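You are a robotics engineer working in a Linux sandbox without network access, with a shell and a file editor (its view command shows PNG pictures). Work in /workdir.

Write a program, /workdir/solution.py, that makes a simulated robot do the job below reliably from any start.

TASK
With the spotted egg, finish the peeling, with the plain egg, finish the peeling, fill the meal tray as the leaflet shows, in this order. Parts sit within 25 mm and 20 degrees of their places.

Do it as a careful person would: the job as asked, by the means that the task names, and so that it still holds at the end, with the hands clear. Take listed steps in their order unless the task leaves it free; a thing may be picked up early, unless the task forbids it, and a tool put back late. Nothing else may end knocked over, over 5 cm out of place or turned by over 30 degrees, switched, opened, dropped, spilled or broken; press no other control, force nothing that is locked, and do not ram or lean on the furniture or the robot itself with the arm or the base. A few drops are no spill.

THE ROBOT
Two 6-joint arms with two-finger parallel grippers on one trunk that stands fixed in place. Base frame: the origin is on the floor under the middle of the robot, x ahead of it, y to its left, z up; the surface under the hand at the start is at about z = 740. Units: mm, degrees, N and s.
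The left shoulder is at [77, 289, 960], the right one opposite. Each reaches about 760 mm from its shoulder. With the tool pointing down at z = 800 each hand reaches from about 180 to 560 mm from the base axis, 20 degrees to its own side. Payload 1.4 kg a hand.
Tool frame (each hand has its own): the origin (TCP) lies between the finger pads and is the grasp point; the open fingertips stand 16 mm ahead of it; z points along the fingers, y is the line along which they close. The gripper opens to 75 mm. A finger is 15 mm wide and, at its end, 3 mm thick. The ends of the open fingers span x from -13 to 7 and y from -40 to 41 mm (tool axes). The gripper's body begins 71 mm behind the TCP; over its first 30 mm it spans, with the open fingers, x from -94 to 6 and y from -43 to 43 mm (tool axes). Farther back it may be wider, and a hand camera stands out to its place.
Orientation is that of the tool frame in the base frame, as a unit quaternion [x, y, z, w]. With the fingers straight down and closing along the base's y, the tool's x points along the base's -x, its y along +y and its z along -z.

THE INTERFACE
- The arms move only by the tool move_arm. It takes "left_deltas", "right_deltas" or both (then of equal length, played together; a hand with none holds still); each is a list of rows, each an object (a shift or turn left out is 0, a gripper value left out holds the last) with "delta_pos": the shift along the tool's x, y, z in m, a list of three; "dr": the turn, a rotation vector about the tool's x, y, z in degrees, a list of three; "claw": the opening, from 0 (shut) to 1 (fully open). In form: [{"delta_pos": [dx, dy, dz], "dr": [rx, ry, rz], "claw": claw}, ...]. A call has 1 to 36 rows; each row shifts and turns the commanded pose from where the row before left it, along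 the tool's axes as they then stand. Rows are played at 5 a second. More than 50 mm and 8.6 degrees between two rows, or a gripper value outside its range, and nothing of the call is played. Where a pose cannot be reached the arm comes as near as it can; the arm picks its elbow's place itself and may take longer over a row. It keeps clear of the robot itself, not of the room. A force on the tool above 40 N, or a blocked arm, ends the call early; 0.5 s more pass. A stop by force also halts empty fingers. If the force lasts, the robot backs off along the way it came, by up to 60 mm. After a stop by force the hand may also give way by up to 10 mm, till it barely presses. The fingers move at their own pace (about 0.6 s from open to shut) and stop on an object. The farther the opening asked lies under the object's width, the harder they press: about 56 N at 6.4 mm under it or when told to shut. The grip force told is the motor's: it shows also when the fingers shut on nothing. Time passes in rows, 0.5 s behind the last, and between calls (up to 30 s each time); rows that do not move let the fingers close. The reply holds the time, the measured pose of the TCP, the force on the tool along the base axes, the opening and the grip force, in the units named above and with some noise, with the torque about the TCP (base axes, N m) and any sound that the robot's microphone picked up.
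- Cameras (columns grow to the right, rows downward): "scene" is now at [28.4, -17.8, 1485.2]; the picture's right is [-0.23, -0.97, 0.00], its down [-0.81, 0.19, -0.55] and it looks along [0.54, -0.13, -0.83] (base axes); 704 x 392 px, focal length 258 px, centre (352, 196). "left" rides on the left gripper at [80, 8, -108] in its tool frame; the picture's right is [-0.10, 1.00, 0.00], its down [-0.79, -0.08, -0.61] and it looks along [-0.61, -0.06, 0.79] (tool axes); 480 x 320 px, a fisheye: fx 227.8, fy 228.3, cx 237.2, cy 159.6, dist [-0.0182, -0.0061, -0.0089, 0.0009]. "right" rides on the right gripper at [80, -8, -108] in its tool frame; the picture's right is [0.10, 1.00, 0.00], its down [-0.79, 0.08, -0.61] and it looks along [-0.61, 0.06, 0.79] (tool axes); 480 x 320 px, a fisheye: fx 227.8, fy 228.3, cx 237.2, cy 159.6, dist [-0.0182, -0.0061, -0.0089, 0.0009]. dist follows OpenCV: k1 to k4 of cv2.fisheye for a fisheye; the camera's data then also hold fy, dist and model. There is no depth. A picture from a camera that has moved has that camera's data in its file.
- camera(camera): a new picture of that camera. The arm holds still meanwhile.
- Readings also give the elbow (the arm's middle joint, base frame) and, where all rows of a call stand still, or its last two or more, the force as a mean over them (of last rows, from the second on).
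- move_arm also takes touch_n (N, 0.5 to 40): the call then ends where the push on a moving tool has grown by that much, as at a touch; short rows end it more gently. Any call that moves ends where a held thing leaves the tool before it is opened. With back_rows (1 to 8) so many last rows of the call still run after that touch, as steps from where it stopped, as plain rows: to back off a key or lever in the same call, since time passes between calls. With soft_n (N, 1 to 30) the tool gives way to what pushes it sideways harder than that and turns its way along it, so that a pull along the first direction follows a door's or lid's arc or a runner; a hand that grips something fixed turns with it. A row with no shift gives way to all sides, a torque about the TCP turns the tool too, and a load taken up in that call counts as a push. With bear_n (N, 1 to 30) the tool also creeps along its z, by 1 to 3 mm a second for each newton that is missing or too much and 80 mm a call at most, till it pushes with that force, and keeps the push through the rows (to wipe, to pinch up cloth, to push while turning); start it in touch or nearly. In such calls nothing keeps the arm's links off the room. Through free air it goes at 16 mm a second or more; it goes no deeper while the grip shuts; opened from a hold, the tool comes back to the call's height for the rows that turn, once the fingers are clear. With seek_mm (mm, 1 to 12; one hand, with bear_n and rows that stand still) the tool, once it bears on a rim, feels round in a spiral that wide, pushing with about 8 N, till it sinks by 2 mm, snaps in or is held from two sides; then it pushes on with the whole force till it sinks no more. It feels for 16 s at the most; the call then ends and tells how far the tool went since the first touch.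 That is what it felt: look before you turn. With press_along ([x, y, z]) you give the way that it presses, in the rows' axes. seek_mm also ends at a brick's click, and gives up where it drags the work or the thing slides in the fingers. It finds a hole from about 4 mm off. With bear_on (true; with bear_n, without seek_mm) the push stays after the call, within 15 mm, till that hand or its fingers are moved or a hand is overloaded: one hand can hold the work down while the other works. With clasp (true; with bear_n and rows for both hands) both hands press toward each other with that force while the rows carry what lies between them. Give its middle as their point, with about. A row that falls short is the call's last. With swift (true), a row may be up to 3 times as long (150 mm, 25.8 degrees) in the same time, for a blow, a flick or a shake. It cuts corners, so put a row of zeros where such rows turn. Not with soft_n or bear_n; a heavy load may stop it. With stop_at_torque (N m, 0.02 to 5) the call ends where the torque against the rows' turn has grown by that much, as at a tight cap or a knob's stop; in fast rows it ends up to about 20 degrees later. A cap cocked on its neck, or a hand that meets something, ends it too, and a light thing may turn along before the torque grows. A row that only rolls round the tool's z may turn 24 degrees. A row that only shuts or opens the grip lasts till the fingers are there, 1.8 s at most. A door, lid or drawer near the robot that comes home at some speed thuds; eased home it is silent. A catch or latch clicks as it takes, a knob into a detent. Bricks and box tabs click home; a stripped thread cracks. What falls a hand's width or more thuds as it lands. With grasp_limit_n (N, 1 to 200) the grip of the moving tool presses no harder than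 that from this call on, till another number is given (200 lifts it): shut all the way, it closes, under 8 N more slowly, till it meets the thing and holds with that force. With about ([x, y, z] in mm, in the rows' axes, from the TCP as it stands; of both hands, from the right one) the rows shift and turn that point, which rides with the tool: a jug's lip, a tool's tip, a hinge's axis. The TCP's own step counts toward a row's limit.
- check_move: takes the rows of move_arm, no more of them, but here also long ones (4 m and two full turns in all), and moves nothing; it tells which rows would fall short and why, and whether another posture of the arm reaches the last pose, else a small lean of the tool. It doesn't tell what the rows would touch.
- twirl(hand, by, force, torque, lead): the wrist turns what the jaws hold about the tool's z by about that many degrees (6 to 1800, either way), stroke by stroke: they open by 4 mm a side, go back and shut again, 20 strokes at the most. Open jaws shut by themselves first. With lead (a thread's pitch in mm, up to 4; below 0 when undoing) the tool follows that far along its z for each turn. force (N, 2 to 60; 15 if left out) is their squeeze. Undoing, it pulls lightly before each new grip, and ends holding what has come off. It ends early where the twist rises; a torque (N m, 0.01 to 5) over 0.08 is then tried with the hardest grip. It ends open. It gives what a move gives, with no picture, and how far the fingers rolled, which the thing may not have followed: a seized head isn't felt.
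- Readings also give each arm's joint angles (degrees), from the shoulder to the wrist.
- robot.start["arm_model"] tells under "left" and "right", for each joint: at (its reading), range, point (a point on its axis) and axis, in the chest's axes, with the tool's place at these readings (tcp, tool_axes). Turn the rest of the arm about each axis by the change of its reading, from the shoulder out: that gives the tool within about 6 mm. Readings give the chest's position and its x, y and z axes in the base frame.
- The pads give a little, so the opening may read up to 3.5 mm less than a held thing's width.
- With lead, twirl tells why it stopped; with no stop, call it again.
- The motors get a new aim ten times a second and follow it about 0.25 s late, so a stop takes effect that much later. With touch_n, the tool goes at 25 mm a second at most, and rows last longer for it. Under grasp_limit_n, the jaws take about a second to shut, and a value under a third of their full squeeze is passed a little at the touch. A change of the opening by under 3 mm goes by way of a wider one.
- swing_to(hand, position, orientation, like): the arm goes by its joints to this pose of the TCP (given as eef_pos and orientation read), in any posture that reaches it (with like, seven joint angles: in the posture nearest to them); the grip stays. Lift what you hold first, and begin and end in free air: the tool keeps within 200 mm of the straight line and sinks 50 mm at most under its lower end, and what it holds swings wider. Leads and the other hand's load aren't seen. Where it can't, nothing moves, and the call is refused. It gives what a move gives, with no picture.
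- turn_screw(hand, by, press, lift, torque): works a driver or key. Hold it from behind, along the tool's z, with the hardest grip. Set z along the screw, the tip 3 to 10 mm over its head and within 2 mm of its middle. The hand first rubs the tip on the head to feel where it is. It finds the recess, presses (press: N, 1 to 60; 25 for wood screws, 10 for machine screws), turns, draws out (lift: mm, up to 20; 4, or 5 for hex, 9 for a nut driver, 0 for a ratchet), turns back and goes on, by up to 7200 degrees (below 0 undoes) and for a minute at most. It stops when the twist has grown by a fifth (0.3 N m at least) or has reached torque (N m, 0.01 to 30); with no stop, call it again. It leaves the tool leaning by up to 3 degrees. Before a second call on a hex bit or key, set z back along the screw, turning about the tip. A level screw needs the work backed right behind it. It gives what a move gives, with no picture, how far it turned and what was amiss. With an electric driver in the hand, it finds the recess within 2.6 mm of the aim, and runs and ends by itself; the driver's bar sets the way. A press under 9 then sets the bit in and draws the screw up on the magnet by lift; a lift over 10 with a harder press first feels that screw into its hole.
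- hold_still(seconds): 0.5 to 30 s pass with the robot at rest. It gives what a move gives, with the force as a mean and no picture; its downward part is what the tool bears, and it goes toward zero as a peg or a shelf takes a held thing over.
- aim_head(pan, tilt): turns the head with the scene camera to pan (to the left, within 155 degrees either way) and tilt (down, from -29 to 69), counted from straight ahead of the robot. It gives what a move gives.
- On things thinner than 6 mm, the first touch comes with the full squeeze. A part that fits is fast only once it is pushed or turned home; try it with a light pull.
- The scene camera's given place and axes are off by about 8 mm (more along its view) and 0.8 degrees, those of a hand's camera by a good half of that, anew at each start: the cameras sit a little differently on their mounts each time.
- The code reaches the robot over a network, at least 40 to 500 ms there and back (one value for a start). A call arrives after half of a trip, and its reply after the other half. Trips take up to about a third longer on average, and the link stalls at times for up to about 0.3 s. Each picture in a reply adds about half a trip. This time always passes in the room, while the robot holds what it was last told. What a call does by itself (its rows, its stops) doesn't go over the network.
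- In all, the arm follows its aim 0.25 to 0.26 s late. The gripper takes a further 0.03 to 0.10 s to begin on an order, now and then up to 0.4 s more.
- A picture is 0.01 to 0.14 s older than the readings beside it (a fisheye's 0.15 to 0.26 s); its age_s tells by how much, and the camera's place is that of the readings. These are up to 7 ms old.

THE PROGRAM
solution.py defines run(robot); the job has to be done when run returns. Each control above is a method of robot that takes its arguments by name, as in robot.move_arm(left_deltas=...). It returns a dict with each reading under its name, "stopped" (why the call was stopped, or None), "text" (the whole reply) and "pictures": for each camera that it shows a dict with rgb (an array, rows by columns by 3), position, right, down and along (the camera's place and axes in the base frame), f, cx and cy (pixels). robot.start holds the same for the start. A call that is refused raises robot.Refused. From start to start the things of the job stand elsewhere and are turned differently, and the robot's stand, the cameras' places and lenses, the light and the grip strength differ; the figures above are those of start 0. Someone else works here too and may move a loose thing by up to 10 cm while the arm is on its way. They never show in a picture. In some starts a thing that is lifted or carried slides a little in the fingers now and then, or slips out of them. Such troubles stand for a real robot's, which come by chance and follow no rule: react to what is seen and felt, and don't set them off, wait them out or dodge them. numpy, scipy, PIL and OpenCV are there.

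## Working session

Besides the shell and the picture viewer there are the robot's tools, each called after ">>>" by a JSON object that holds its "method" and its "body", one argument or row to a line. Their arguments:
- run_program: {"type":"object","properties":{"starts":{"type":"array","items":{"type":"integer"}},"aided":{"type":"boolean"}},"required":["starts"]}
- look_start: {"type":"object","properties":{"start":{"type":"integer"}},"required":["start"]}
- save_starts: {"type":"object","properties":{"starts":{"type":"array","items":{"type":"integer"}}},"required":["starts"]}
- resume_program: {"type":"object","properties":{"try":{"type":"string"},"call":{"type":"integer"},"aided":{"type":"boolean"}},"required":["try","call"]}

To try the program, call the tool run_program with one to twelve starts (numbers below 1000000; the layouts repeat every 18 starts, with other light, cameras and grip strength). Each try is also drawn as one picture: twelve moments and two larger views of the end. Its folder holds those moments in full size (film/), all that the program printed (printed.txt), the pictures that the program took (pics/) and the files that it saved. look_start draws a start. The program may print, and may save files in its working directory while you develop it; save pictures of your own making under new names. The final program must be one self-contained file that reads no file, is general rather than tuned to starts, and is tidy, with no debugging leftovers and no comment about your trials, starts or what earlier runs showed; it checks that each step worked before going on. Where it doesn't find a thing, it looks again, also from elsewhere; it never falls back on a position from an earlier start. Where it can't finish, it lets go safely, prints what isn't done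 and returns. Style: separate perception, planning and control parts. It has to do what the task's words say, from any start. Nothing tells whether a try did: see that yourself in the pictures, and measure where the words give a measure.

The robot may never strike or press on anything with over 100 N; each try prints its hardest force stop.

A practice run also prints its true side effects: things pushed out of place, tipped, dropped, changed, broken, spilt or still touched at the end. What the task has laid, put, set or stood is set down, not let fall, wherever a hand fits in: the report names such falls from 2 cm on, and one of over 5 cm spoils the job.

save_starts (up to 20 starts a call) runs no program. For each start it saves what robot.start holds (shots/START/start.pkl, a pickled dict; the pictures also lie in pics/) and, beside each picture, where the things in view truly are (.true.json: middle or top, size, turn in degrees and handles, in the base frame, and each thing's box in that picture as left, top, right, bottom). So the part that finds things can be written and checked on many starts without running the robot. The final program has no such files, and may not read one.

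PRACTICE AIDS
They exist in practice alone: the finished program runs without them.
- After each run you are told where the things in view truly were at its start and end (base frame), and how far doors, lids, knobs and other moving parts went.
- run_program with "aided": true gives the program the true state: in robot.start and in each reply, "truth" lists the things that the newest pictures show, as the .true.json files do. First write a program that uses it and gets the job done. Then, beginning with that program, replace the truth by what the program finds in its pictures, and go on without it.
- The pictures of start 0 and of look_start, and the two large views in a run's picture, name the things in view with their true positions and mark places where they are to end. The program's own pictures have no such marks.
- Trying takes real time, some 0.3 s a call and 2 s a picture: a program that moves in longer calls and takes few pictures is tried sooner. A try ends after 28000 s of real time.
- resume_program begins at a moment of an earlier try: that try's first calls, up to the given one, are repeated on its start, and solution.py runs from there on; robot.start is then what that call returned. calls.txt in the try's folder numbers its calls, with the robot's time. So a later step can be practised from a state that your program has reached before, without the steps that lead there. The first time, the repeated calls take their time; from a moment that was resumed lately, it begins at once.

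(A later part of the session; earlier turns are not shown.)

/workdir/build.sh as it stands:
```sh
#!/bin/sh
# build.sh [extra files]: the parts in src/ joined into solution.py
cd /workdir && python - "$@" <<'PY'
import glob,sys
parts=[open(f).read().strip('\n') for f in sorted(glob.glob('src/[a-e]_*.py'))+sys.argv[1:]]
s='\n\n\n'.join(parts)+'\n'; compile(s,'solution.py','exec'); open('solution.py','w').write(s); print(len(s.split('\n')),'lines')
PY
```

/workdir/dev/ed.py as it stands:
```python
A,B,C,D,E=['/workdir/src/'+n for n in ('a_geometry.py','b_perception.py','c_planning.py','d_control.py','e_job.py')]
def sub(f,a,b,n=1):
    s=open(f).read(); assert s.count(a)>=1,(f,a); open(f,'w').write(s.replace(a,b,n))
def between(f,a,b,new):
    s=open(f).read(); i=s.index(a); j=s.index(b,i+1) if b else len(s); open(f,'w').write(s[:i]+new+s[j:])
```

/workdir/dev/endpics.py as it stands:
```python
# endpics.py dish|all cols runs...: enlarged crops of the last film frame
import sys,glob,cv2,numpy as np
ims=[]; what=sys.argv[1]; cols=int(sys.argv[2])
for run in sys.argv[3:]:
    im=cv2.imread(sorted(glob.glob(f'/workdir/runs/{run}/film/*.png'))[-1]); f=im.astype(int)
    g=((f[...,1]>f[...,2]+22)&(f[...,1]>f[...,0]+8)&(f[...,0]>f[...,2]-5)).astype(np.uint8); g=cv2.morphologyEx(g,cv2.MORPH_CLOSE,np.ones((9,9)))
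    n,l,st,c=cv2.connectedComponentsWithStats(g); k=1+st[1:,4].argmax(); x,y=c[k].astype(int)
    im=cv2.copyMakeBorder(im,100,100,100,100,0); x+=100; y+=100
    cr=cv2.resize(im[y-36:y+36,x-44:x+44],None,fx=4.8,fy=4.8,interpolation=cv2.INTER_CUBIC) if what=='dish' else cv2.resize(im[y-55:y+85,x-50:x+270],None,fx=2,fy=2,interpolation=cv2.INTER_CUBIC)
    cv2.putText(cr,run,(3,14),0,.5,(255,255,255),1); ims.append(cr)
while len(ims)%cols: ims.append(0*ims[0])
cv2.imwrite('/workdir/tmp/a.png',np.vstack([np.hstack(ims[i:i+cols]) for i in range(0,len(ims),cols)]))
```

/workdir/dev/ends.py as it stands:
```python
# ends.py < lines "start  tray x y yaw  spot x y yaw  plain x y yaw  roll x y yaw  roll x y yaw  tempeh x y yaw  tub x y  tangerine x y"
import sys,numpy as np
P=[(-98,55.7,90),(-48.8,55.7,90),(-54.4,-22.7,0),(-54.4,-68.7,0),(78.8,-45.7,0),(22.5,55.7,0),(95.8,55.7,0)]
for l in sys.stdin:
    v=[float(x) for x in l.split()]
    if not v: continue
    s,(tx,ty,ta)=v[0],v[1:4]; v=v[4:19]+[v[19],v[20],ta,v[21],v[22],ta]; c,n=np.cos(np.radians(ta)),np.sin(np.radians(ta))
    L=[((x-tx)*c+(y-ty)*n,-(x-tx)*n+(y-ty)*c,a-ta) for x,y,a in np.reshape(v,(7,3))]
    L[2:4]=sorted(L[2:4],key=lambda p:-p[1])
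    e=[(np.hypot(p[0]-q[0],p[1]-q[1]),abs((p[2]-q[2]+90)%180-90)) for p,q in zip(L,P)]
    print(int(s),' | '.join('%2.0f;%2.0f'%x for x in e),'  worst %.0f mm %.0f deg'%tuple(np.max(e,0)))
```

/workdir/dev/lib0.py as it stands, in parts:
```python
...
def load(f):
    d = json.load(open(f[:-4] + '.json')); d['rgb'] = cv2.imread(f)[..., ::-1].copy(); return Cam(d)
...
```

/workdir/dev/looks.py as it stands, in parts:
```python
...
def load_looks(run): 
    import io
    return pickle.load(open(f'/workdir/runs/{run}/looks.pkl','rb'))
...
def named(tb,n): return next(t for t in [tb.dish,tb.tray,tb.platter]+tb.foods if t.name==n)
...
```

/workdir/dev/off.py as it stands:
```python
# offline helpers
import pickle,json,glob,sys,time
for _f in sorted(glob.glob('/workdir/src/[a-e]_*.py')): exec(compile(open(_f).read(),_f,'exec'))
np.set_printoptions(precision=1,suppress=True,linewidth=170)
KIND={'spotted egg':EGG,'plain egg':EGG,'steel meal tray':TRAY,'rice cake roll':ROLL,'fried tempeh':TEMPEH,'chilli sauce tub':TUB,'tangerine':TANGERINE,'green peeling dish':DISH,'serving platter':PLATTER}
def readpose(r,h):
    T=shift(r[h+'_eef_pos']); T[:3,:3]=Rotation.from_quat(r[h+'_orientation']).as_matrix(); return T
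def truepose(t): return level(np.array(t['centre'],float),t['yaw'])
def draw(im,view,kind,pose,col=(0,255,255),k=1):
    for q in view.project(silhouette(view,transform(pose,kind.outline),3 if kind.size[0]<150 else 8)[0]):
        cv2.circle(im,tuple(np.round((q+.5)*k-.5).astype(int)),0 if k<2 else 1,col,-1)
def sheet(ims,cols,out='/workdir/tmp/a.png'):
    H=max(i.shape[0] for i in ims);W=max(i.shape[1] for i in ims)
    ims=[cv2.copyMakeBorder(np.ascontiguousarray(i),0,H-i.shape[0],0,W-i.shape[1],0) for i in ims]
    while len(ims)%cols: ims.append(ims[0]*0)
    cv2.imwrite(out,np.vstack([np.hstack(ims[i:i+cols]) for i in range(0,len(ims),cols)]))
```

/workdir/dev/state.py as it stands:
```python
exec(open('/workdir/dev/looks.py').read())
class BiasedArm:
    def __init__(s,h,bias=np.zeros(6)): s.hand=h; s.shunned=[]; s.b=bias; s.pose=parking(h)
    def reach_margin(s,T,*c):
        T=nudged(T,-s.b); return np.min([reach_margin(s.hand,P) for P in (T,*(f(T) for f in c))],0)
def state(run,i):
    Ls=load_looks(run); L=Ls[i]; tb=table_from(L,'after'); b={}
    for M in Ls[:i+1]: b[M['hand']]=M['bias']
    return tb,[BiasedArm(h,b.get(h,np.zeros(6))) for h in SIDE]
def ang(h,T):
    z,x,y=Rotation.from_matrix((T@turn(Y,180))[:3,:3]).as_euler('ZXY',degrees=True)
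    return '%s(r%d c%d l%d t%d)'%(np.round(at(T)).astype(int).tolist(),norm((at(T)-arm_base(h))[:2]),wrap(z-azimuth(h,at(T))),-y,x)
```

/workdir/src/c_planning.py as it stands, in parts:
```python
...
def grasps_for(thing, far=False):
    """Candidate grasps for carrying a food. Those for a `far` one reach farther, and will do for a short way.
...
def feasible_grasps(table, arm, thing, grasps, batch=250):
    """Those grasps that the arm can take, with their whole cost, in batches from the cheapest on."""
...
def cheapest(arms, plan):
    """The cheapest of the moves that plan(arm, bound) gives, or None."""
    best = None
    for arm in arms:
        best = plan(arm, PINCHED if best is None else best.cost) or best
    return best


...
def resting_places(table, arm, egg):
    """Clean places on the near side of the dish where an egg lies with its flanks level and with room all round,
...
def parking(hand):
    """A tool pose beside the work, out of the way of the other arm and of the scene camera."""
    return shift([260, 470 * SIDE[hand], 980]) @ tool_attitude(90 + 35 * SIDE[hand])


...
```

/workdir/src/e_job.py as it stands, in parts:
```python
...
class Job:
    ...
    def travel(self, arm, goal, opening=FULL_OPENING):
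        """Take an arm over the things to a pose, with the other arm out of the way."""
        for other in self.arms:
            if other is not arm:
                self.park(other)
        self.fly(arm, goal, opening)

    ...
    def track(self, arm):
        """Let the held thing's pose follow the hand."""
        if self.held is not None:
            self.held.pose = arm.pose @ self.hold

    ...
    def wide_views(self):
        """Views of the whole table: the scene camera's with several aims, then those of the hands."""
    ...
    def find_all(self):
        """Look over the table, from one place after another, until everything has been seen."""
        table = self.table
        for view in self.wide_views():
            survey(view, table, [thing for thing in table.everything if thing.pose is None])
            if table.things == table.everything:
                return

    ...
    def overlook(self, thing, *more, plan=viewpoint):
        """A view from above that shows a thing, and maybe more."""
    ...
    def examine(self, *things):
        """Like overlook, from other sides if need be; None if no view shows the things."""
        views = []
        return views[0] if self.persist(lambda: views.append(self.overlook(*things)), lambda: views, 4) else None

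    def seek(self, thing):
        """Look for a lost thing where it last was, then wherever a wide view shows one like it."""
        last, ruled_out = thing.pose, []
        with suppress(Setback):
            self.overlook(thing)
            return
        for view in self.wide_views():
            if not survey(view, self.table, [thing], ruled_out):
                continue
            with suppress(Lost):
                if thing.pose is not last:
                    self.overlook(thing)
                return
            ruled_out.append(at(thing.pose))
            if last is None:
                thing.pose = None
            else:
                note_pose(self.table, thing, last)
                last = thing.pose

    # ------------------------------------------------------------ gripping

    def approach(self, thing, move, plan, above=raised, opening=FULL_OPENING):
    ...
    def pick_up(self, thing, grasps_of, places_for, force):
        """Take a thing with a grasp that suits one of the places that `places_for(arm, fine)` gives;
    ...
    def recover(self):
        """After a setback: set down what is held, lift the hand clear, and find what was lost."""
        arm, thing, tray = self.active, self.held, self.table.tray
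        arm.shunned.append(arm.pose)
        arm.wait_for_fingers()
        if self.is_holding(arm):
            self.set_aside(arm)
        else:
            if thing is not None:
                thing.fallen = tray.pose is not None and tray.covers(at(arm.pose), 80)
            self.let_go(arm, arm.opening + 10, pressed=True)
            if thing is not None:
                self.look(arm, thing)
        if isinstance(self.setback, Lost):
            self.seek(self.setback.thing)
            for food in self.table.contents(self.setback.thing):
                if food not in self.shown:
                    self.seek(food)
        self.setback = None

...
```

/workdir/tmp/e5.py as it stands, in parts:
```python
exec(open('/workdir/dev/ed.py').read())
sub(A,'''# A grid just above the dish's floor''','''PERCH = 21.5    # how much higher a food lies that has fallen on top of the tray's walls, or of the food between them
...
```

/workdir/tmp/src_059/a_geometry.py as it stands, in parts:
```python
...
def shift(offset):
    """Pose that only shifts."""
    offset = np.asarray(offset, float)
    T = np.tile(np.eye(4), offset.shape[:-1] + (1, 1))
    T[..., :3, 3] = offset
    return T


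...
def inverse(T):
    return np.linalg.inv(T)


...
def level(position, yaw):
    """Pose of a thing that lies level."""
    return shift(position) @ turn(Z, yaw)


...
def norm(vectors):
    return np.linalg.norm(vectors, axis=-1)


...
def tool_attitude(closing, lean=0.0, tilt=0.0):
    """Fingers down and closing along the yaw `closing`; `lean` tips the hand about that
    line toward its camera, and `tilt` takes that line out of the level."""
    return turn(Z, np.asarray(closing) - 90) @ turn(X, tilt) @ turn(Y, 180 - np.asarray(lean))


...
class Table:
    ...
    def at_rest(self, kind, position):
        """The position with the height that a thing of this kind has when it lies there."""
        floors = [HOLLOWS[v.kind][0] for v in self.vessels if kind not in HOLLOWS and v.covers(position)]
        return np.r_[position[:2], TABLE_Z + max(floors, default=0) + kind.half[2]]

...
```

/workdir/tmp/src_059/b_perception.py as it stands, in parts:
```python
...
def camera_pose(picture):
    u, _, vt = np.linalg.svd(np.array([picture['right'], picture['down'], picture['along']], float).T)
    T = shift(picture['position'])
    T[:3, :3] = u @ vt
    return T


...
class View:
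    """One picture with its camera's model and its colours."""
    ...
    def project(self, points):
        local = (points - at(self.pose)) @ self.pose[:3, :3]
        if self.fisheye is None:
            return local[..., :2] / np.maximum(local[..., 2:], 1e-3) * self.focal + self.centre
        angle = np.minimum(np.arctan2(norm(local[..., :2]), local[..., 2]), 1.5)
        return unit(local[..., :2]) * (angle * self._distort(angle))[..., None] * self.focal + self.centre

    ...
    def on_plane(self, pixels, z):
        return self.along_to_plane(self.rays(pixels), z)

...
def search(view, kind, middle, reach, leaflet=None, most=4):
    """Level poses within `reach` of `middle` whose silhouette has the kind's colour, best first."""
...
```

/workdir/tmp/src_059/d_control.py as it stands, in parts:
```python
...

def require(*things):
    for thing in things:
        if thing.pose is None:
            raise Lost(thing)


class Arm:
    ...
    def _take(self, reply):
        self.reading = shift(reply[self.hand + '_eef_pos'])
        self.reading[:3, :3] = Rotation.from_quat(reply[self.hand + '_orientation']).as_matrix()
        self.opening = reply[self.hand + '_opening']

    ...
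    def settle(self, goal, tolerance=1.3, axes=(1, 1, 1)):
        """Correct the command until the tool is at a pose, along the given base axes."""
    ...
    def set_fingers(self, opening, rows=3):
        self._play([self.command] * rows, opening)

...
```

View /workdir/tmp/a.png

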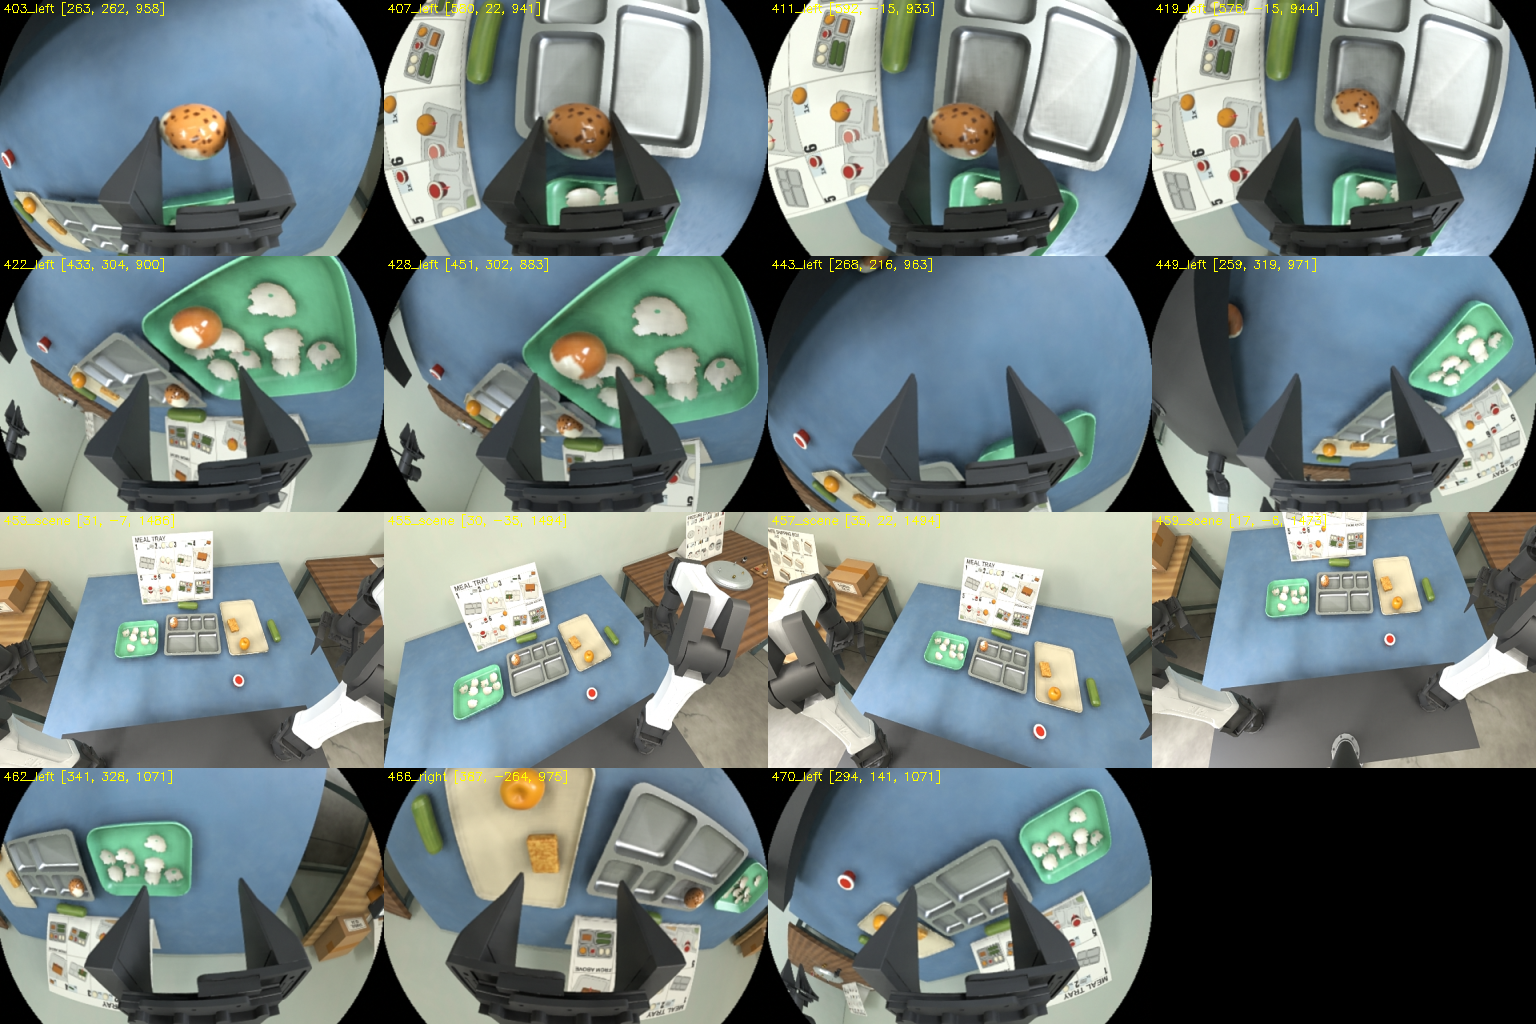

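```bash
cd /workdir && cat > tmp/d.py <<'EOF'
exec(open('/workdir/dev/off.py').read())
def V(n,run='060_start269'):
    f=f'/workdir/runs/{run}/pics/{n}'; j=json.load(open(f+'.json')); im=cv2.imread(f+'.png'); j['rgb']=im[...,::-1].copy(); return View(j,camera_pose(j)),im
ims=[]
fs=sorted(glob.glob('/workdir/runs/060_start269/pics/*_[lr]*.png'),key=lambda f:int(f.split('/')[-1].split('_')[0]))
for f in fs:
    n=f.split('/')[-1][:-4]
    if not 440<int(n.split('_')[0])<560: continue
    v,im=V(n); k,lab,st,c=cv2.connectedComponentsWithStats((v.orange*v.seen>0.5).astype(np.uint8))
    P=[(v.on_plane(c[i],762).round(),st[i,4]) for i in range(1,k) if st[i,4]>20]
    P=[p for p in P if 0<p[0][0]<330 and abs(p[0][1])<450]
    print(n,at(v.pose).round(),P)
    if P or at(v.pose)[0]<280:
        for x in (100,150,200,250):
            for q in v.project(np.c_[np.full(40,x),np.linspace(-200,400,40),np.full(40,740)]): cv2.circle(im,tuple(q.round().astype(int)),0,(0,255,255),-1)
        ims.append(cv2.resize(im,None,fx=1.5,fy=1.5))
sheet(ims[:4],2)
EOF
python tmp/d.py
```

```text
443_left [268. 216. 963.] [(array([149., 164., 762.]), np.int32(337))]
449_left [259. 319. 971.] [(array([146., 170., 762.]), np.int32(504))]
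462_left [ 341.  328. 1071.] []
466_right [ 387. -264.  975.] []
470_left [ 294.  141. 1071.] []
474_right [ 341. -333. 1065.] []
478_right [ 297. -146. 1065.] [(array([125., 147., 762.]), np.int32(33))]
482_left [356. 281. 922.] [(array([127., 164., 762.]), np.int32(902))]
488_left [259. 319. 970.] [(array([146., 170., 762.]), np.int32(506))]
500_left [ 341.  328. 1071.] []
503_left [ 296.  139. 1070.] []
507_right [ 340. -332. 1066.] []
510_right [ 296. -144. 1064.] [(array([125., 147., 762.]), np.int32(35))]
513_right [228. 152. 934.] []
521_left [258. 320. 971.] [(array([146., 170., 762.]), np.int32(499))]
533_left [ 342.  328. 1071.] []
537_right [ 415. -272.  974.] []
541_left [ 295.  140. 1070.] []
545_right [ 341. -332. 1066.] []
548_right [ 295. -146. 1065.] [(array([125., 147., 762.]), np.int32(32))]
553_left [383. 292. 896.] [(array([ 96., 149., 762.]), np.int32(891))]
559_left [260. 319. 970.] [(array([145., 170., 762.]), np.int32(525))]
```

View /workdir/tmp/a.png

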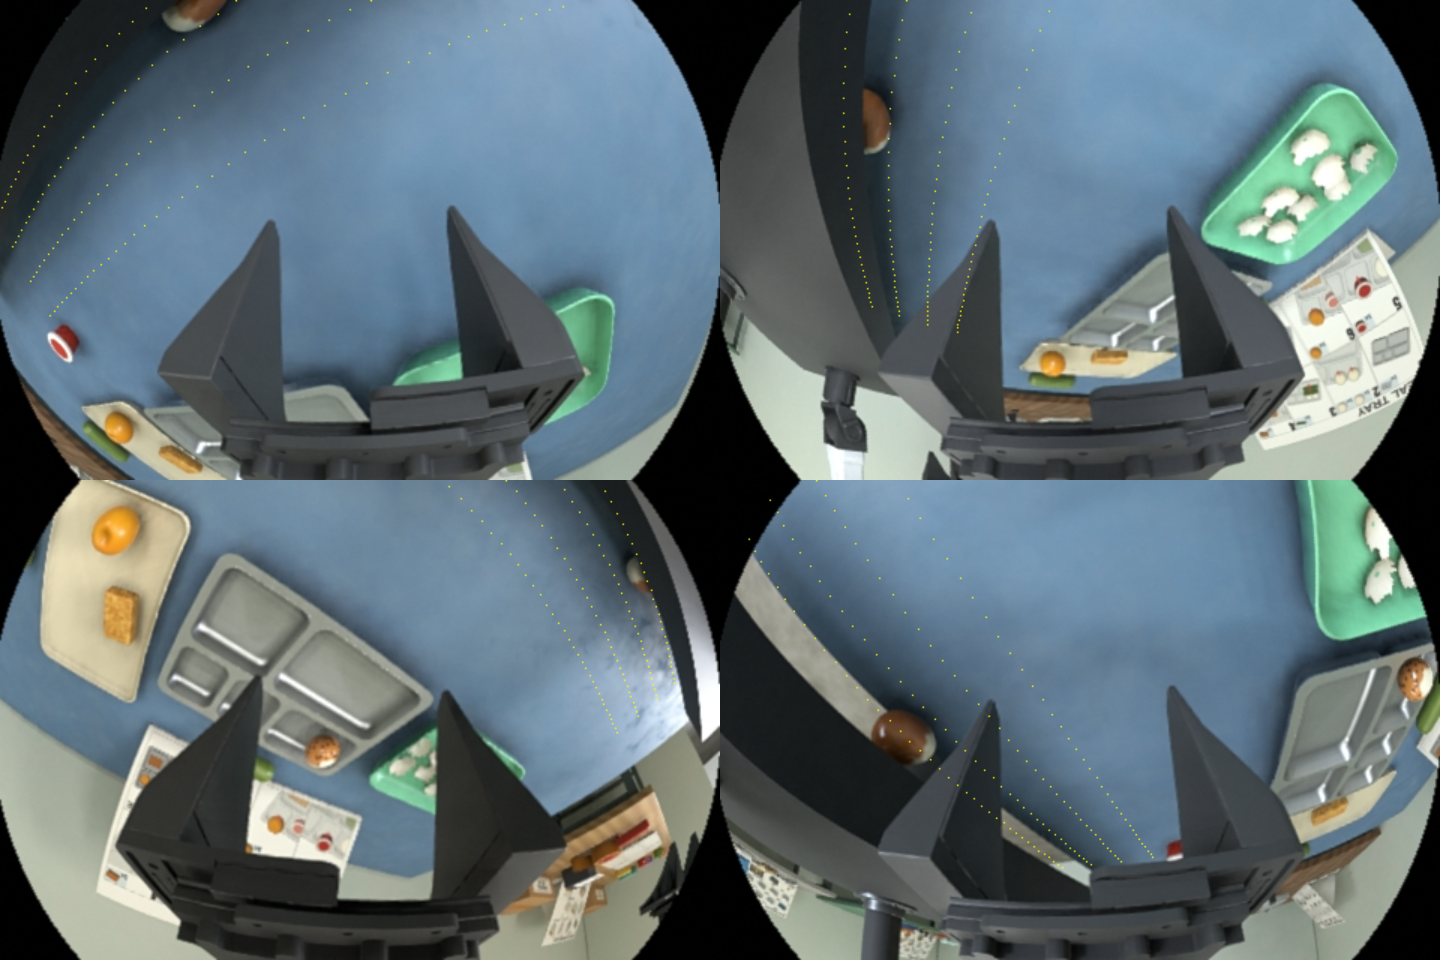

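```bash
cd /workdir && python - <<'EOF'
exec(open('/workdir/dev/off.py').read())
for n in ('403_left','428_left','443_left'):
    j=json.load(open(f'/workdir/runs/060_start269/pics/{n}.json')); C=camera_pose(j)
    M=camera_pose(dict(position=[80,8,-108],right=[-.1,1,0],down=[-.79,-.08,-.61],along=[-.61,-.06,.79])); T=C@inverse(M); print(n,at(T),T[:3,1])
EOF
python dev/ends.py <<EOF
266 483 -99 -84 532 -1 15 533 -50 -1 411 -50 -84 458 -48 -82 447 -185 -84 542 -115 547 -185
267 528 4 -87 579 114 3 593 66 -4 458 57 94 502 56 -87 486 -76 93 584 -14 586 -87
268 432 -98 -155 552 -111 -69 500 -127 -61 456 -14 28 473 -51 25 342 -88 -155 436 -160 367 -189
270 449 -105 2 346 -55 91 402 -50 97 398 -170 -178 398 -129 1 529 -145 3 469 -47 542 -42
271 435 -86 -4 340 -18 81 392 -30 83 378 -104 -7 373 -150 -4 506 -136 176 460 -32 531 -36
EOF
python dev/endpics.py dish 3 060_start266 060_start267 060_start268 060_start270 060_start271
cat > dev/rolltest.py <<'EOF'
def _truth(self, name):
    self.robot.hold_still(seconds=5)
    r = self.robot.camera(camera='scene')
    return [q['centre'] for q in r['truth'] if q['name'] == name]
def _work(self):
    table = self.table
    self.find_all()
    self.examine(table.dish, *table.eggs)
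    mode = int(round(at(table.dish.pose)[1] / 50 - 3.6))
    for egg, pace in zip(table.eggs, (30, 15)):
        move = self.pick_up(egg, end_grasps, lambda arm, fine: resting_places(table, arm, egg), EGG_FORCE)
        arm = move.arm; y = at(table.dish.pose)[1]
        if mode == 0:
            a = shift([340, y + 100, 812]) @ tool_attitude(0, 0); self.travel(arm, a)
            rows = [{'delta_pos': (arm.command[:3, :3].T @ [0, -pace / 1000, 0]).tolist()} for _ in range(6)]
            rows[3]['claw'] = 1.0
            r = self.robot.move_arm(**{arm.hand + '_deltas': rows}); arm._take(r); arm.command = arm.reading
            print('flat', pace, 'released near y', y + 100 - 3.5 * pace)
        else:
            h = {30: 30, 15: 12}[pace]
            a = shift([at(table.dish.pose)[0] - 90 - 9, y + (pace - 22) * 5, 740 + 30 + 22 + h]) @ tool_attitude(90, 0) @ shift(-at(self.hold))
            self.travel(arm, a); arm.settle(a); self.track(arm); print('rim', h, at(egg.pose).round())
            arm.set_fingers(75)
        self.held = None; self.fly(arm, parking(arm.hand)); print('   ends', _truth(self, egg.name)); egg.pose = level([900, 500, 762], 0)
Job.work = _work
EOF
./build.sh dev/rolltest.py
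```

```text
403_left [305.9 247.6 831.1] [0.2 1.  0. ]
428_left [495.8 203.5 802.1] [ 0.6  0.7 -0.4]
443_left [306.9 193.5 836.3] [0.4 0.9 0. ]
266  7; 9 |  5; 7 |  3; 2 |  3; 0 |  3; 0 |  1; 0 |  4; 0   worst 7 mm 9 deg
267  9; 0 | 16; 7 |  1; 0 |  3; 1 |  1; 0 |  2; 0 |  3; 0   worst 16 mm 7 deg
268  9; 4 |  1; 4 |  4; 0 |  4; 3 |  2; 0 |  2; 0 |  2; 0   worst 9 mm 4 deg
270  4; 1 |  4; 5 |  3; 1 |  6; 0 |  3; 1 |  2; 0 |  4; 0   worst 6 mm 5 deg
271  6; 5 |  3; 3 |  1; 3 |  3; 0 |  5; 0 |  1; 0 |  4; 0   worst 6 mm 5 deg
2803 lines
```

View /workdir/tmp/a.png

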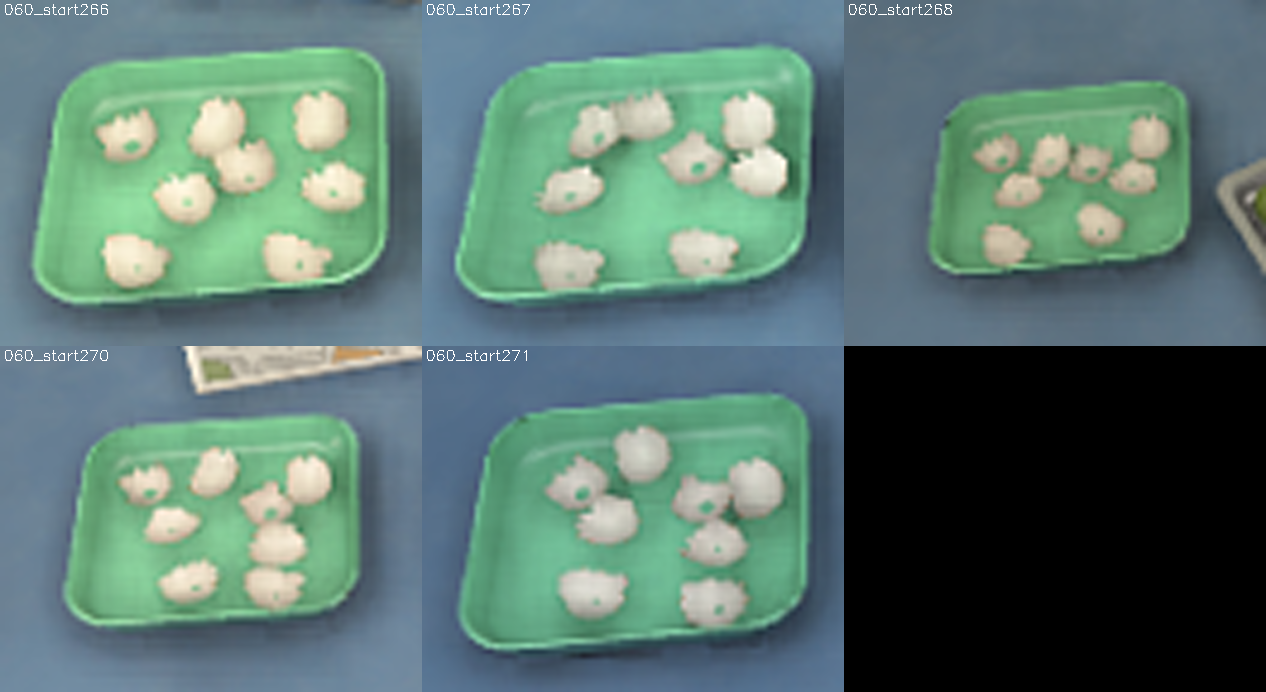

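>>> {"method": "run_program", "body": {
  "starts": [0,14,3,4],
  "aided": true
}}

```text
start 0: the program ran to its end; ended at 87 s after 39 calls; force stops 0; side effects: none; picture: runs/061_start0/film.png
truly, at the start (base frame, mm): spotted egg middle [540.0, 220.0, 765.0], turned -16.0 degrees; plain egg middle [535.0, 138.0, 765.0], turned 9.0 degrees; steel meal tray middle [449.0, -105.0, 753.0], turned 2.0 degrees; rice cake roll middle [680.0, -426.0, 762.0], turned -93.0 degrees; rice cake roll middle [612.0, -422.0, 762.0], turned -93.0 degrees; fried tempeh middle [542.0, -378.0, 753.0], turned -88.0 degrees; chilli sauce tub middle [338.0, -320.0, 754.0], turned 16.0 degrees; tangerine middle [468.0, -394.0, 767.0], turned -93.0 degrees; green peeling dish middle [540.0, 180.0, 755.0], turned -90.0 degrees; serving platter middle [575.0, -420.0, 747.0], turned -93.0 degrees
truly, at the end (base frame, mm): spotted egg middle [337.0, 134.0, 762.0], turned 168.0 degrees; plain egg middle [342.0, 230.0, 762.0], turned 3.0 degrees; steel meal tray middle [449.0, -105.0, 753.0], turned 2.0 degrees; rice cake roll middle [680.0, -426.0, 762.0], turned -93.0 degrees; rice cake roll middle [612.0, -422.0, 762.0], turned -93.0 degrees; fried tempeh middle [542.0, -378.0, 753.0], turned -88.0 degrees; chilli sauce tub middle [338.0, -320.0, 754.0], turned 16.0 degrees; tangerine middle [468.0, -394.0, 767.0], turned -93.0 degrees; serving platter middle [575.0, -420.0, 747.0], turned -93.0 degrees
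flat 30 released near y 172.89047831438108
   ends [[337.0, 134.0, 762.0]]
flat 15 released near y 223.9112102467792
   ends [[342.0, 230.0, 762.0]]
Not done: the spotted egg is not peeled; the plain egg is not peeled; the spotted egg is not in its place; the plain egg is not in its place; the first roll is not in its place; the second roll is not in its place; the tempeh is not in its place; the tub is not in its place; the tangerine is not in its place.

start 14: the program ran to its end; ended at 93 s after 39 calls; force stops 0; side effects: none; picture: runs/061_start14/film.png
truly, at the start (base frame, mm): spotted egg middle [540.0, 220.0, 765.0], turned -16.0 degrees; plain egg middle [535.0, 138.0, 765.0], turned 9.0 degrees; steel meal tray middle [483.0, -99.0, 753.0], turned -84.0 degrees; rice cake roll middle [602.0, -375.0, 762.0], turned -90.0 degrees; fried tempeh middle [343.0, -325.0, 749.0], turned 175.0 degrees; chilli sauce tub middle [259.0, -341.0, 754.0], turned -94.0 degrees; tangerine middle [457.0, -355.0, 767.0], turned -90.0 degrees; green peeling dish middle [540.0, 180.0, 755.0], turned -90.0 degrees; serving platter middle [565.0, -375.0, 747.0], turned -90.0 degrees
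truly, at the end (base frame, mm): spotted egg middle [335.0, 141.0, 762.0], turned 166.0 degrees; plain egg middle [340.0, 235.0, 762.0], turned 1.0 degrees; steel meal tray middle [483.0, -99.0, 753.0], turned -84.0 degrees; rice cake roll middle [807.0, -375.0, 758.0], turned -160.0 degrees; rice cake roll middle [602.0, -375.0, 762.0], turned -90.0 degrees; fried tempeh middle [343.0, -325.0, 749.0], turned 175.0 degrees; chilli sauce tub middle [259.0, -341.0, 754.0], turned -94.0 degrees; tangerine middle [457.0, -355.0, 767.0], turned -90.0 degrees; serving platter middle [565.0, -375.0, 747.0], turned -90.0 degrees
flat 30 released near y 172.84990937027283
   ends [[335.0, 141.0, 762.0]]
flat 15 released near y 223.74458021088765
   ends [[340.0, 235.0, 762.0]]
Not done: the spotted egg is not peeled; the plain egg is not peeled; the spotted egg is not in its place; the plain egg is not in its place; the first roll is not in its place; the second roll is not in its place; the tempeh is not in its place; the tub is not in its place; the tangerine is not in its place.

start 3: the program ran to its end; ended at 87 s after 46 calls; force stops 0; side effects: lunch a egg is still touched; picture: runs/061_start3/film.png
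truly, at the start (base frame, mm): spotted egg middle [540.0, 320.0, 765.0], turned -16.0 degrees; plain egg middle [535.0, 238.0, 765.0], turned 9.0 degrees; steel meal tray middle [446.0, -9.0, 753.0], turned -171.0 degrees; rice cake roll middle [674.0, -292.0, 762.0], turned -92.0 degrees; rice cake roll middle [574.0, -303.0, 762.0], turned -102.0 degrees; fried tempeh middle [366.0, -244.0, 749.0], turned 131.0 degrees; chilli sauce tub middle [499.0, -360.0, 758.0], turned -86.0 degrees; tangerine middle [461.0, -266.0, 767.0], turned -92.0 degrees; green peeling dish middle [540.0, 280.0, 755.0], turned -90.0 degrees; serving platter middle [569.0, -289.0, 747.0], turned -92.0 degrees
truly, at the end (base frame, mm): plain egg middle [133.0, 393.0, 762.0], turned 22.0 degrees; steel meal tray middle [446.0, -9.0, 753.0], turned -171.0 degrees; rice cake roll middle [674.0, -292.0, 762.0], turned -92.0 degrees; rice cake roll middle [574.0, -303.0, 762.0], turned -102.0 degrees; fried tempeh middle [366.0, -244.0, 749.0], turned 131.0 degrees; chilli sauce tub middle [499.0, -360.0, 758.0], turned -86.0 degrees; tangerine middle [461.0, -266.0, 767.0], turned -92.0 degrees; serving platter middle [569.0, -289.0, 747.0], turned -92.0 degrees; green peeling dish middle [541.0, 280.0, 755.0], turned -90.0 degrees
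rim 30 [438. 318. 822.]
   ends [[11.0, 133.0, 162.0]]
rim 12 [446. 243. 803.]
   ends [[133.0, 393.0, 762.0]]
Not done: the spotted egg is not peeled; the plain egg is not peeled; the spotted egg is not in its place; the plain egg is not in its place; the first roll is not in its place; the second roll is not in its place; the tempeh is not in its place; the tub is not in its place; the tangerine is not in its place.

start 4: the program ran to its end; ended at 99 s after 49 calls; force stops 0; side effects: lunch a egg on the floor; picture: runs/061_start4/film.png
truly, at the start (base frame, mm): spotted egg middle [540.0, 320.0, 765.0], turned -16.0 degrees; plain egg middle [535.0, 238.0, 765.0], turned 9.0 degrees; steel meal tray middle [570.0, -22.0, 753.0], turned 7.0 degrees; rice cake roll middle [670.0, -275.0, 762.0], turned -90.0 degrees; rice cake roll middle [344.0, -167.0, 758.0], turned 56.0 degrees; fried tempeh middle [530.0, -235.0, 753.0], turned -85.0 degrees; chilli sauce tub middle [585.0, -407.0, 754.0], turned 100.0 degrees; tangerine middle [457.0, -255.0, 767.0], turned -90.0 degrees; green peeling dish middle [540.0, 280.0, 755.0], turned -90.0 degrees
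truly, at the end (base frame, mm): plain egg middle [223.0, 128.0, 761.0], turned -29.0 degrees; steel meal tray middle [570.0, -22.0, 753.0], turned 7.0 degrees; rice cake roll middle [670.0, -275.0, 762.0], turned -90.0 degrees; rice cake roll middle [344.0, -167.0, 758.0], turned 56.0 degrees; fried tempeh middle [530.0, -235.0, 753.0], turned -85.0 degrees; chilli sauce tub middle [585.0, -407.0, 754.0], turned 100.0 degrees; tangerine middle [457.0, -255.0, 767.0], turned -90.0 degrees; green peeling dish middle [540.0, 280.0, 755.0], turned -90.0 degrees; serving platter middle [565.0, -275.0, 747.0], turned -90.0 degrees
rim 30 [440. 320. 823.]
   ends [[-495.0, 394.0, 22.0]]
rim 12 [442. 242. 802.]
   ends [[223.0, 128.0, 761.0]]
Not done: the spotted egg is not peeled; the plain egg is not peeled; the spotted egg is not in its place; the plain egg is not in its place; the first roll is not in its place; the second roll is not in its place; the tempeh is not in its place; the tub is not in its place; the tangerine is not in its place.
```

```bash
cd /workdir && ./build.sh; cat > dev/slips.py <<'EOF'
exec(open('/workdir/dev/state.py').read())
import re,os
TN={'plain egg':'plain egg','spotted egg':'spotted egg','tub':'chilli sauce tub','tangerine':'tangerine','tempeh':'fried tempeh','first roll':'rice cake roll','second roll':'rice cake roll'}
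for f in sorted(glob.glob('/workdir/runs/0[2-5]*/trace.txt')):
    run=f.split('/')[-2]; lines=open(f).read().split('\n'); Ls=None
    for k,l in enumerate(lines):
        if 'SETBACK' in l and 'held thing left' in l:
            m=next((re.search(r'look#(\d+)',x) for x in lines[k:] if 'look#' in x),None)
            g=next((x for x in lines[k::-1] if ' grip ' in x),'')
            try:
                Ls=Ls or load_looks(run); i=int(m.group(1)); L=Ls[i]; n=L['wanted'][0]; p=at(L['before'][n])
                c=next(min((np.array(q['centre']) for q in M['truth'] if q['name']==TN[n]),key=lambda c:norm(c-p)) for M in Ls[i:i+4] if any(q['name']==TN[n] for q in M['truth']))
                print(run,n,re.search(r'row \d+',l).group(0),'force',g.split()[3],'dt',int(l.split()[1][1:])-int(g.split()[1][1:]),p[:2].round(),'moved',(c-p).round())
            except Exception as e: print(run,'?',type(e).__name__)
EOF
python dev/slips.py 2>&1 | grep -v '?'
```

```text
2776 lines
023_start13 second roll row 7 force 15 dt 3 [ 646. -322.] moved [ 7. -1. -4.]
023_start13 second roll row 5 force 15 dt 5 [446.  65.] moved [3. 2. 3.]
025_start13 tub row 16 force 15 dt 6 [562. -15.] moved [26. 15.  0.]
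027_start17 first roll row 15 force 15 dt 6 [ 599. -251.] moved [ -12. -105.    0.]
028_start21 tub row 1 force 15 dt 4 [439. -65.] moved [0. 3. 0.]
028_start22 spotted egg row 6 force 8 dt 2 [458.  30.] moved [23.  8.  0.]
029_start24 second roll row 15 force 15 dt 6 [ 577. -159.] moved [ 20. -67.   0.]
029_start25 tempeh row 7 force 15 dt 2 [ 533. -332.] moved [-2.  2. -0.]
030_start35 second roll row 2 force 15 dt 100 [702. -87.] moved [ 7. -6.  0.]
030_start35 second roll row 1 force 15 dt 100 [702. -87.] moved [ 7. -6.  0.]
033_start53 second roll row 8 force 30 dt 2 [722. -47.] moved [-5.  1.  0.]
033_start71 second roll row 6 force 30 dt 2 [724. -39.] moved [2. 0. 0.]
033_start89 second roll row 2 force 15 dt 75 [718. -42.] moved [17.  3.  0.]
037_start35 second roll row 5 force 30 dt 3 [739. -43.] moved [-3.  3.  0.]
037_start53 second roll row 5 force 30 dt 6 [722. -72.] moved [2. 8. 0.]
039_start107 second roll row 7 force 15 dt 2 [482.   1.] moved [-6. -2.  1.]
040_start89 second roll row 2 force 15 dt 5 [ 602. -350.] moved [-14.  -3.   0.]
043_start43 second roll row 11 force 30 dt 4 [710. -28.] moved [29.  5.  0.]
043_start43 second roll row 1 force 30 dt 5 [710. -28.] moved [29.  5.  0.]
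043_start48 second roll row 9 force 15 dt 6 [ 328. -131.] moved [-61.  34.   0.]
047_start200 plain egg row 2 force 2 dt 10 [507. 268.] moved [ 2. -7.  2.]
047_start200 plain egg row 3 force 2 dt 2 [508. 257.] moved [5. 9. 1.]
047_start200 plain egg row 2 force 2 dt 8 [538. 271.] moved [ 3. -5.  1.]
047_start208 spotted egg row 4 force 2 dt 2 [504. 288.] moved [-4. -0.  0.]
052_start16 plain egg row 2 force 8 dt 3 [521. 126.] moved [30. 18.  1.]
054_start12 tempeh row 14 force 15 dt 6 [ 513. -119.] moved [-13. -11.   8.]
056_start16 tub row 15 force 15 dt 6 [ 369. -323.] moved [23. -7. -0.]
057_start4 first roll row 7 force 15 dt 3 [ 340. -169.] moved [-8. -0.  0.]
057_start4 first roll row 13 force 15 dt 6 [441. -97.] moved [-66. -25.  -3.]
058_start4 first roll row 7 force 15 dt 3 [326. -12.] moved [-1. -5.  0.]
058_start4 tub row 7 force 15 dt 3 [ 583. -406.] moved [-16. -11.  -0.]
058_start9 first roll row 7 force 15 dt 2 [ 508. -113.] moved [-7. -2.  0.]
058_start9 first roll row 7 force 15 dt 2 [ 501. -108.] moved [-2. -6.  0.]
```

```bash
cd /workdir && cat > tmp/e.py <<'EOF'
exec(open('/workdir/dev/ed.py').read())
sub(D,'''def require(*things):''','''class Gone(Setback):
    """A search of the whole table has not shown a lost thing."""
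    tries_used = 9


def require(*things):''')
sub(E,'''then wherever a wide view shows one like it."""''','''then wherever a wide view shows one like it; False if in vain."""''')
sub(E,'''            self.overlook(thing)
            return
        for view in self.wide_views():''','''            self.overlook(thing)
            return True
        for view in self.wide_views():''')
sub(E,'''                    self.overlook(thing)
                return
''','''                    self.overlook(thing)
                return True
''')
sub(E,'''                last = thing.pose

''','''                last = thing.pose
        return False

''')
sub(E,'''            self.seek(self.setback.thing)
''','''            if not self.seek(self.setback.thing):
                raise Gone(f'the {self.setback.thing.name} is nowhere to be seen')
''')
EOF
python tmp/e.py; cat > dev/nearmap.py <<'EOF'
exec(open('/workdir/dev/state.py').read())
tb,arms=state('058_start4',3)
for n in ('first roll','second roll'): named(tb,n).pose=level([670,-275,762],90)
name=sys.argv[1]; t=named(tb,name)
for x in (180,200,220,250,280):
    out=[]
    for y in (0,100,200,300,400,500):
        t.pose=level(tb.at_rest(t.kind,np.array([x,y,0.])),float(sys.argv[2]))
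        v=cheapest(arms,partial(viewpoint,tb,t))
        best=min([some.cost.min() for a in arms for _,some in feasible_grasps(tb,a,t,grasps_for(t)) if len(some.cost)],default=np.inf)
        out.append('v%4.1f g%5.1f'%(v.cost if v else np.inf,best))
    print(name,x,' | '.join(out),flush=True)
EOF
(python dev/nearmap.py 'plain egg' 80 > tmp/n1.txt &  python dev/nearmap.py tub 0 > tmp/n2.txt; python dev/nearmap.py tangerine 0 >> tmp/n2.txt; wait); cat tmp/n1.txt tmp/n2.txt
```

```text
plain egg 180 v 7.5 g  inf | v 6.7 g  inf | v 6.3 g  inf | v 5.5 g  inf | v 6.3 g  inf | v 6.7 g  inf
plain egg 200 v 6.1 g711.9 | v 5.7 g711.9 | v 5.3 g711.9 | v 5.7 g711.9 | v 5.1 g711.9 | v 5.4 g711.9
plain egg 220 v 5.4 g  3.7 | v 5.0 g  4.2 | v 4.8 g  3.7 | v 4.8 g  3.7 | v 4.2 g  3.7 | v 4.3 g  3.7
plain egg 250 v 4.6 g  1.5 | v 4.3 g  1.5 | v 4.2 g  1.5 | v 4.8 g  1.5 | v 3.6 g  1.5 | v 3.2 g  1.5
plain egg 280 v 3.6 g  1.5 | v 3.5 g  1.5 | v 3.9 g  1.5 | v 4.2 g  1.5 | v 3.8 g  1.5 | v 1.6 g  1.5
tub 180 v 7.5 g  inf | v 6.7 g  inf | v 6.2 g  inf | v 5.4 g  inf | v 6.3 g  inf | v 6.7 g  inf
tub 200 v 6.1 g  inf | v 5.7 g  inf | v 5.3 g  inf | v 5.6 g  inf | v 5.1 g  inf | v 5.3 g  inf
tub 220 v 5.4 g  3.7 | v 5.0 g  3.7 | v 4.8 g  3.7 | v 4.8 g  3.7 | v 4.1 g  3.7 | v 4.3 g  3.7
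tub 250 v 4.6 g  1.6 | v 4.3 g  1.6 | v 4.2 g  1.6 | v 4.8 g  1.6 | v 3.6 g  1.6 | v 3.2 g  1.5
tub 280 v 3.6 g  1.5 | v 3.5 g  1.5 | v 3.9 g  1.5 | v 4.2 g  1.5 | v 3.8 g  1.4 | v 1.8 g  0.8
tangerine 180 v 7.5 g  inf | v 6.7 g  inf | v 6.3 g  inf | v 5.5 g  inf | v 6.3 g  inf | v 6.7 g  inf
tangerine 200 v 6.1 g  inf | v 5.7 g  inf | v 5.3 g  inf | v 5.7 g  inf | v 5.1 g  inf | v 5.4 g  inf
tangerine 220 v 5.4 g  2.8 | v 5.0 g  2.8 | v 4.8 g  2.8 | v 4.8 g  2.8 | v 4.2 g  2.8 | v 4.3 g  2.6
tangerine 250 v 4.6 g  1.7 | v 4.3 g  1.7 | v 4.2 g  1.7 | v 4.8 g  1.7 | v 3.6 g  1.7 | v 3.2 g  1.4
tangerine 280 v 3.6 g  1.5 | v 3.5 g  1.5 | v 3.9 g  1.5 | v 4.2 g  1.5 | v 3.8 g  1.4 | v 1.5 g  0.8
```

```bash
cd /workdir && grep -n "no way to go on" runs/057_start0/trace.txt | cut -c1-90; n=$(grep -n "no way to go on" runs/057_start0/trace.txt | tail -1 | cut -d: -f1); sed -n "$((n-14)),$((n+1))p" runs/057_start0/trace.txt | cut -c1-200; cat dev/tiptub.py
```

```text
347:677 t1295 SETBACK the tub leaves no way to go on
355:683 t1305 SETBACK the tub leaves no way to go on
364:690 t1322 SETBACK the tub leaves no way to go on
400:753 t1445 SETBACK the tub leaves no way to go on
408:759 t1455 SETBACK the tub leaves no way to go on
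417:766 t1472 SETBACK the tub leaves no way to go on
759 t1455 look#126 r[245, -110, 851](r265 c-40 l4 t0) bias [-5.6 -1.4  2.1] by [-0.4 -0.   0. ] tub(-3,8,0;0) cpu0.6
759 t1455 plan cpu0.4 None
759 t1455 plan cpu0.3 None
759 t1455 plan cpu0.3 None
759 t1455 DRAWN tub False [ 254.  -108.8  754.5] 180.0
759 t1455 SETBACK the tub leaves no way to go on
762 t1461 let go 85.0
762 t1461 plan cpu0.0 None
766 t1472 look#127 l[280, -75, 877](r434 c-64 l15 t0) bias [-4.5  1.2 -0.4] by [ 0.1 -0.1 -0.1] tray(-4,-10,0;-2) tub(-4,-4,0;0) spot(-2,-8,-0;1)~-29 cpu1.4
766 t1472 plan cpu0.3 None
766 t1472 plan cpu0.3 None
766 t1472 plan cpu0.3 None
766 t1472 DRAWN tub False [ 253.2 -121.2  754.5] 180.0
766 t1472 SERVED tub [-214.4  -50.7 -179. ]
766 t1472 SETBACK the tub leaves no way to go on
769 t1479 let go 85.2
def _work(self):
    table = self.table
    self.find_all()
    view = self.examine(table.tray); table.tray.pose = tray_direction(view, table.tray.pose)
    tub = table.foods[5]; rng = np.random.default_rng(int(at(table.tray.pose)[0]))
    self.serve(tub)
    for k in range(4):
        _S['n'] = 0
        def tip():
            for _ in range(12):
                yaw = rng.uniform(0, 360)
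                if k % 2: poses = level(at(meal_place(table, tub)), yaw + np.arange(0, 45, 15)) @ shift(6 * Z)
                else: poses = free_places(table, tub, ground_grid(np.array([400., -100, 0]), 200, 28), yaw + np.arange(0, 45, 15), lambda p: rng.uniform(0, 1, len(p)), 60)[0]
                which, slant = combinations(np.arange(len(poses)), [62, 70, 77])
                places = Places(tipped(poses[which], slant), (77 - slant) / 10)
                if self.transfer(tub, grasps_for, lambda arm, fine: places): return
        self.persist(tip, lambda: is_tipped(TUB, tub.pose), 3)
        def truth(): return [(np.round(t['centre']).tolist(), t.get('yaw'), t.get('tilt')) for t in _S['truth'] or [] if 'tub' in t['name']]
        _log('TIPPED', at(tub.pose), tub.pose[:3, 2], truth()); print('tipped', at(tub.pose), tub.pose[:3, 2], truth())
        self.serve(tub)
        print('served', is_served(table, tub, 15, 15), truth())
Job.work = _work
```

```bash
cd /workdir && cat > dev/platter.py <<'EOF'
exec(open('/workdir/dev/looks.py').read())
import os
for run in sys.argv[1:]:
    run=os.path.basename(run)
    try: Ls=load_looks(run)
    except Exception: continue
    for name in ('serving platter','green peeling dish','steel meal tray'):
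        P=[(i,np.array(q['centre'][:2])) for i,L in enumerate(Ls) for q in L['truth'] or [] if q['name']==name]
        if len(P)>1 and norm(P[-1][1]-P[0][1])>22: print(run,name,round(norm(P[-1][1]-P[0][1])),[(a[0],b[0],(b[1]-a[1]).astype(int).tolist()) for a,b in zip(P,P[1:]) if norm(b[1]-a[1])>4])
EOF
python dev/platter.py runs/04[0-9]_* runs/05[0-8]_*
```

```text
040_start107 steel meal tray 25 [(7, 8, [-25, 1])]
040_start89 steel meal tray 43 [(6, 7, [-26, 1]), (10, 11, [-13, -18])]
041_start89 green peeling dish 52 [(20, 21, [8, -9]), (50, 51, [-27, 1]), (56, 57, [72, 4])]
043_start43 steel meal tray 73 [(33, 34, [69, -20])]
043_start53 steel meal tray 24 [(44, 45, [-3, 3]), (61, 62, [-22, 0])]
052_start17 steel meal tray 22 [(83, 84, [-23, 0])]
058_start11 serving platter 46 [(14, 15, [-47, 8])]
```

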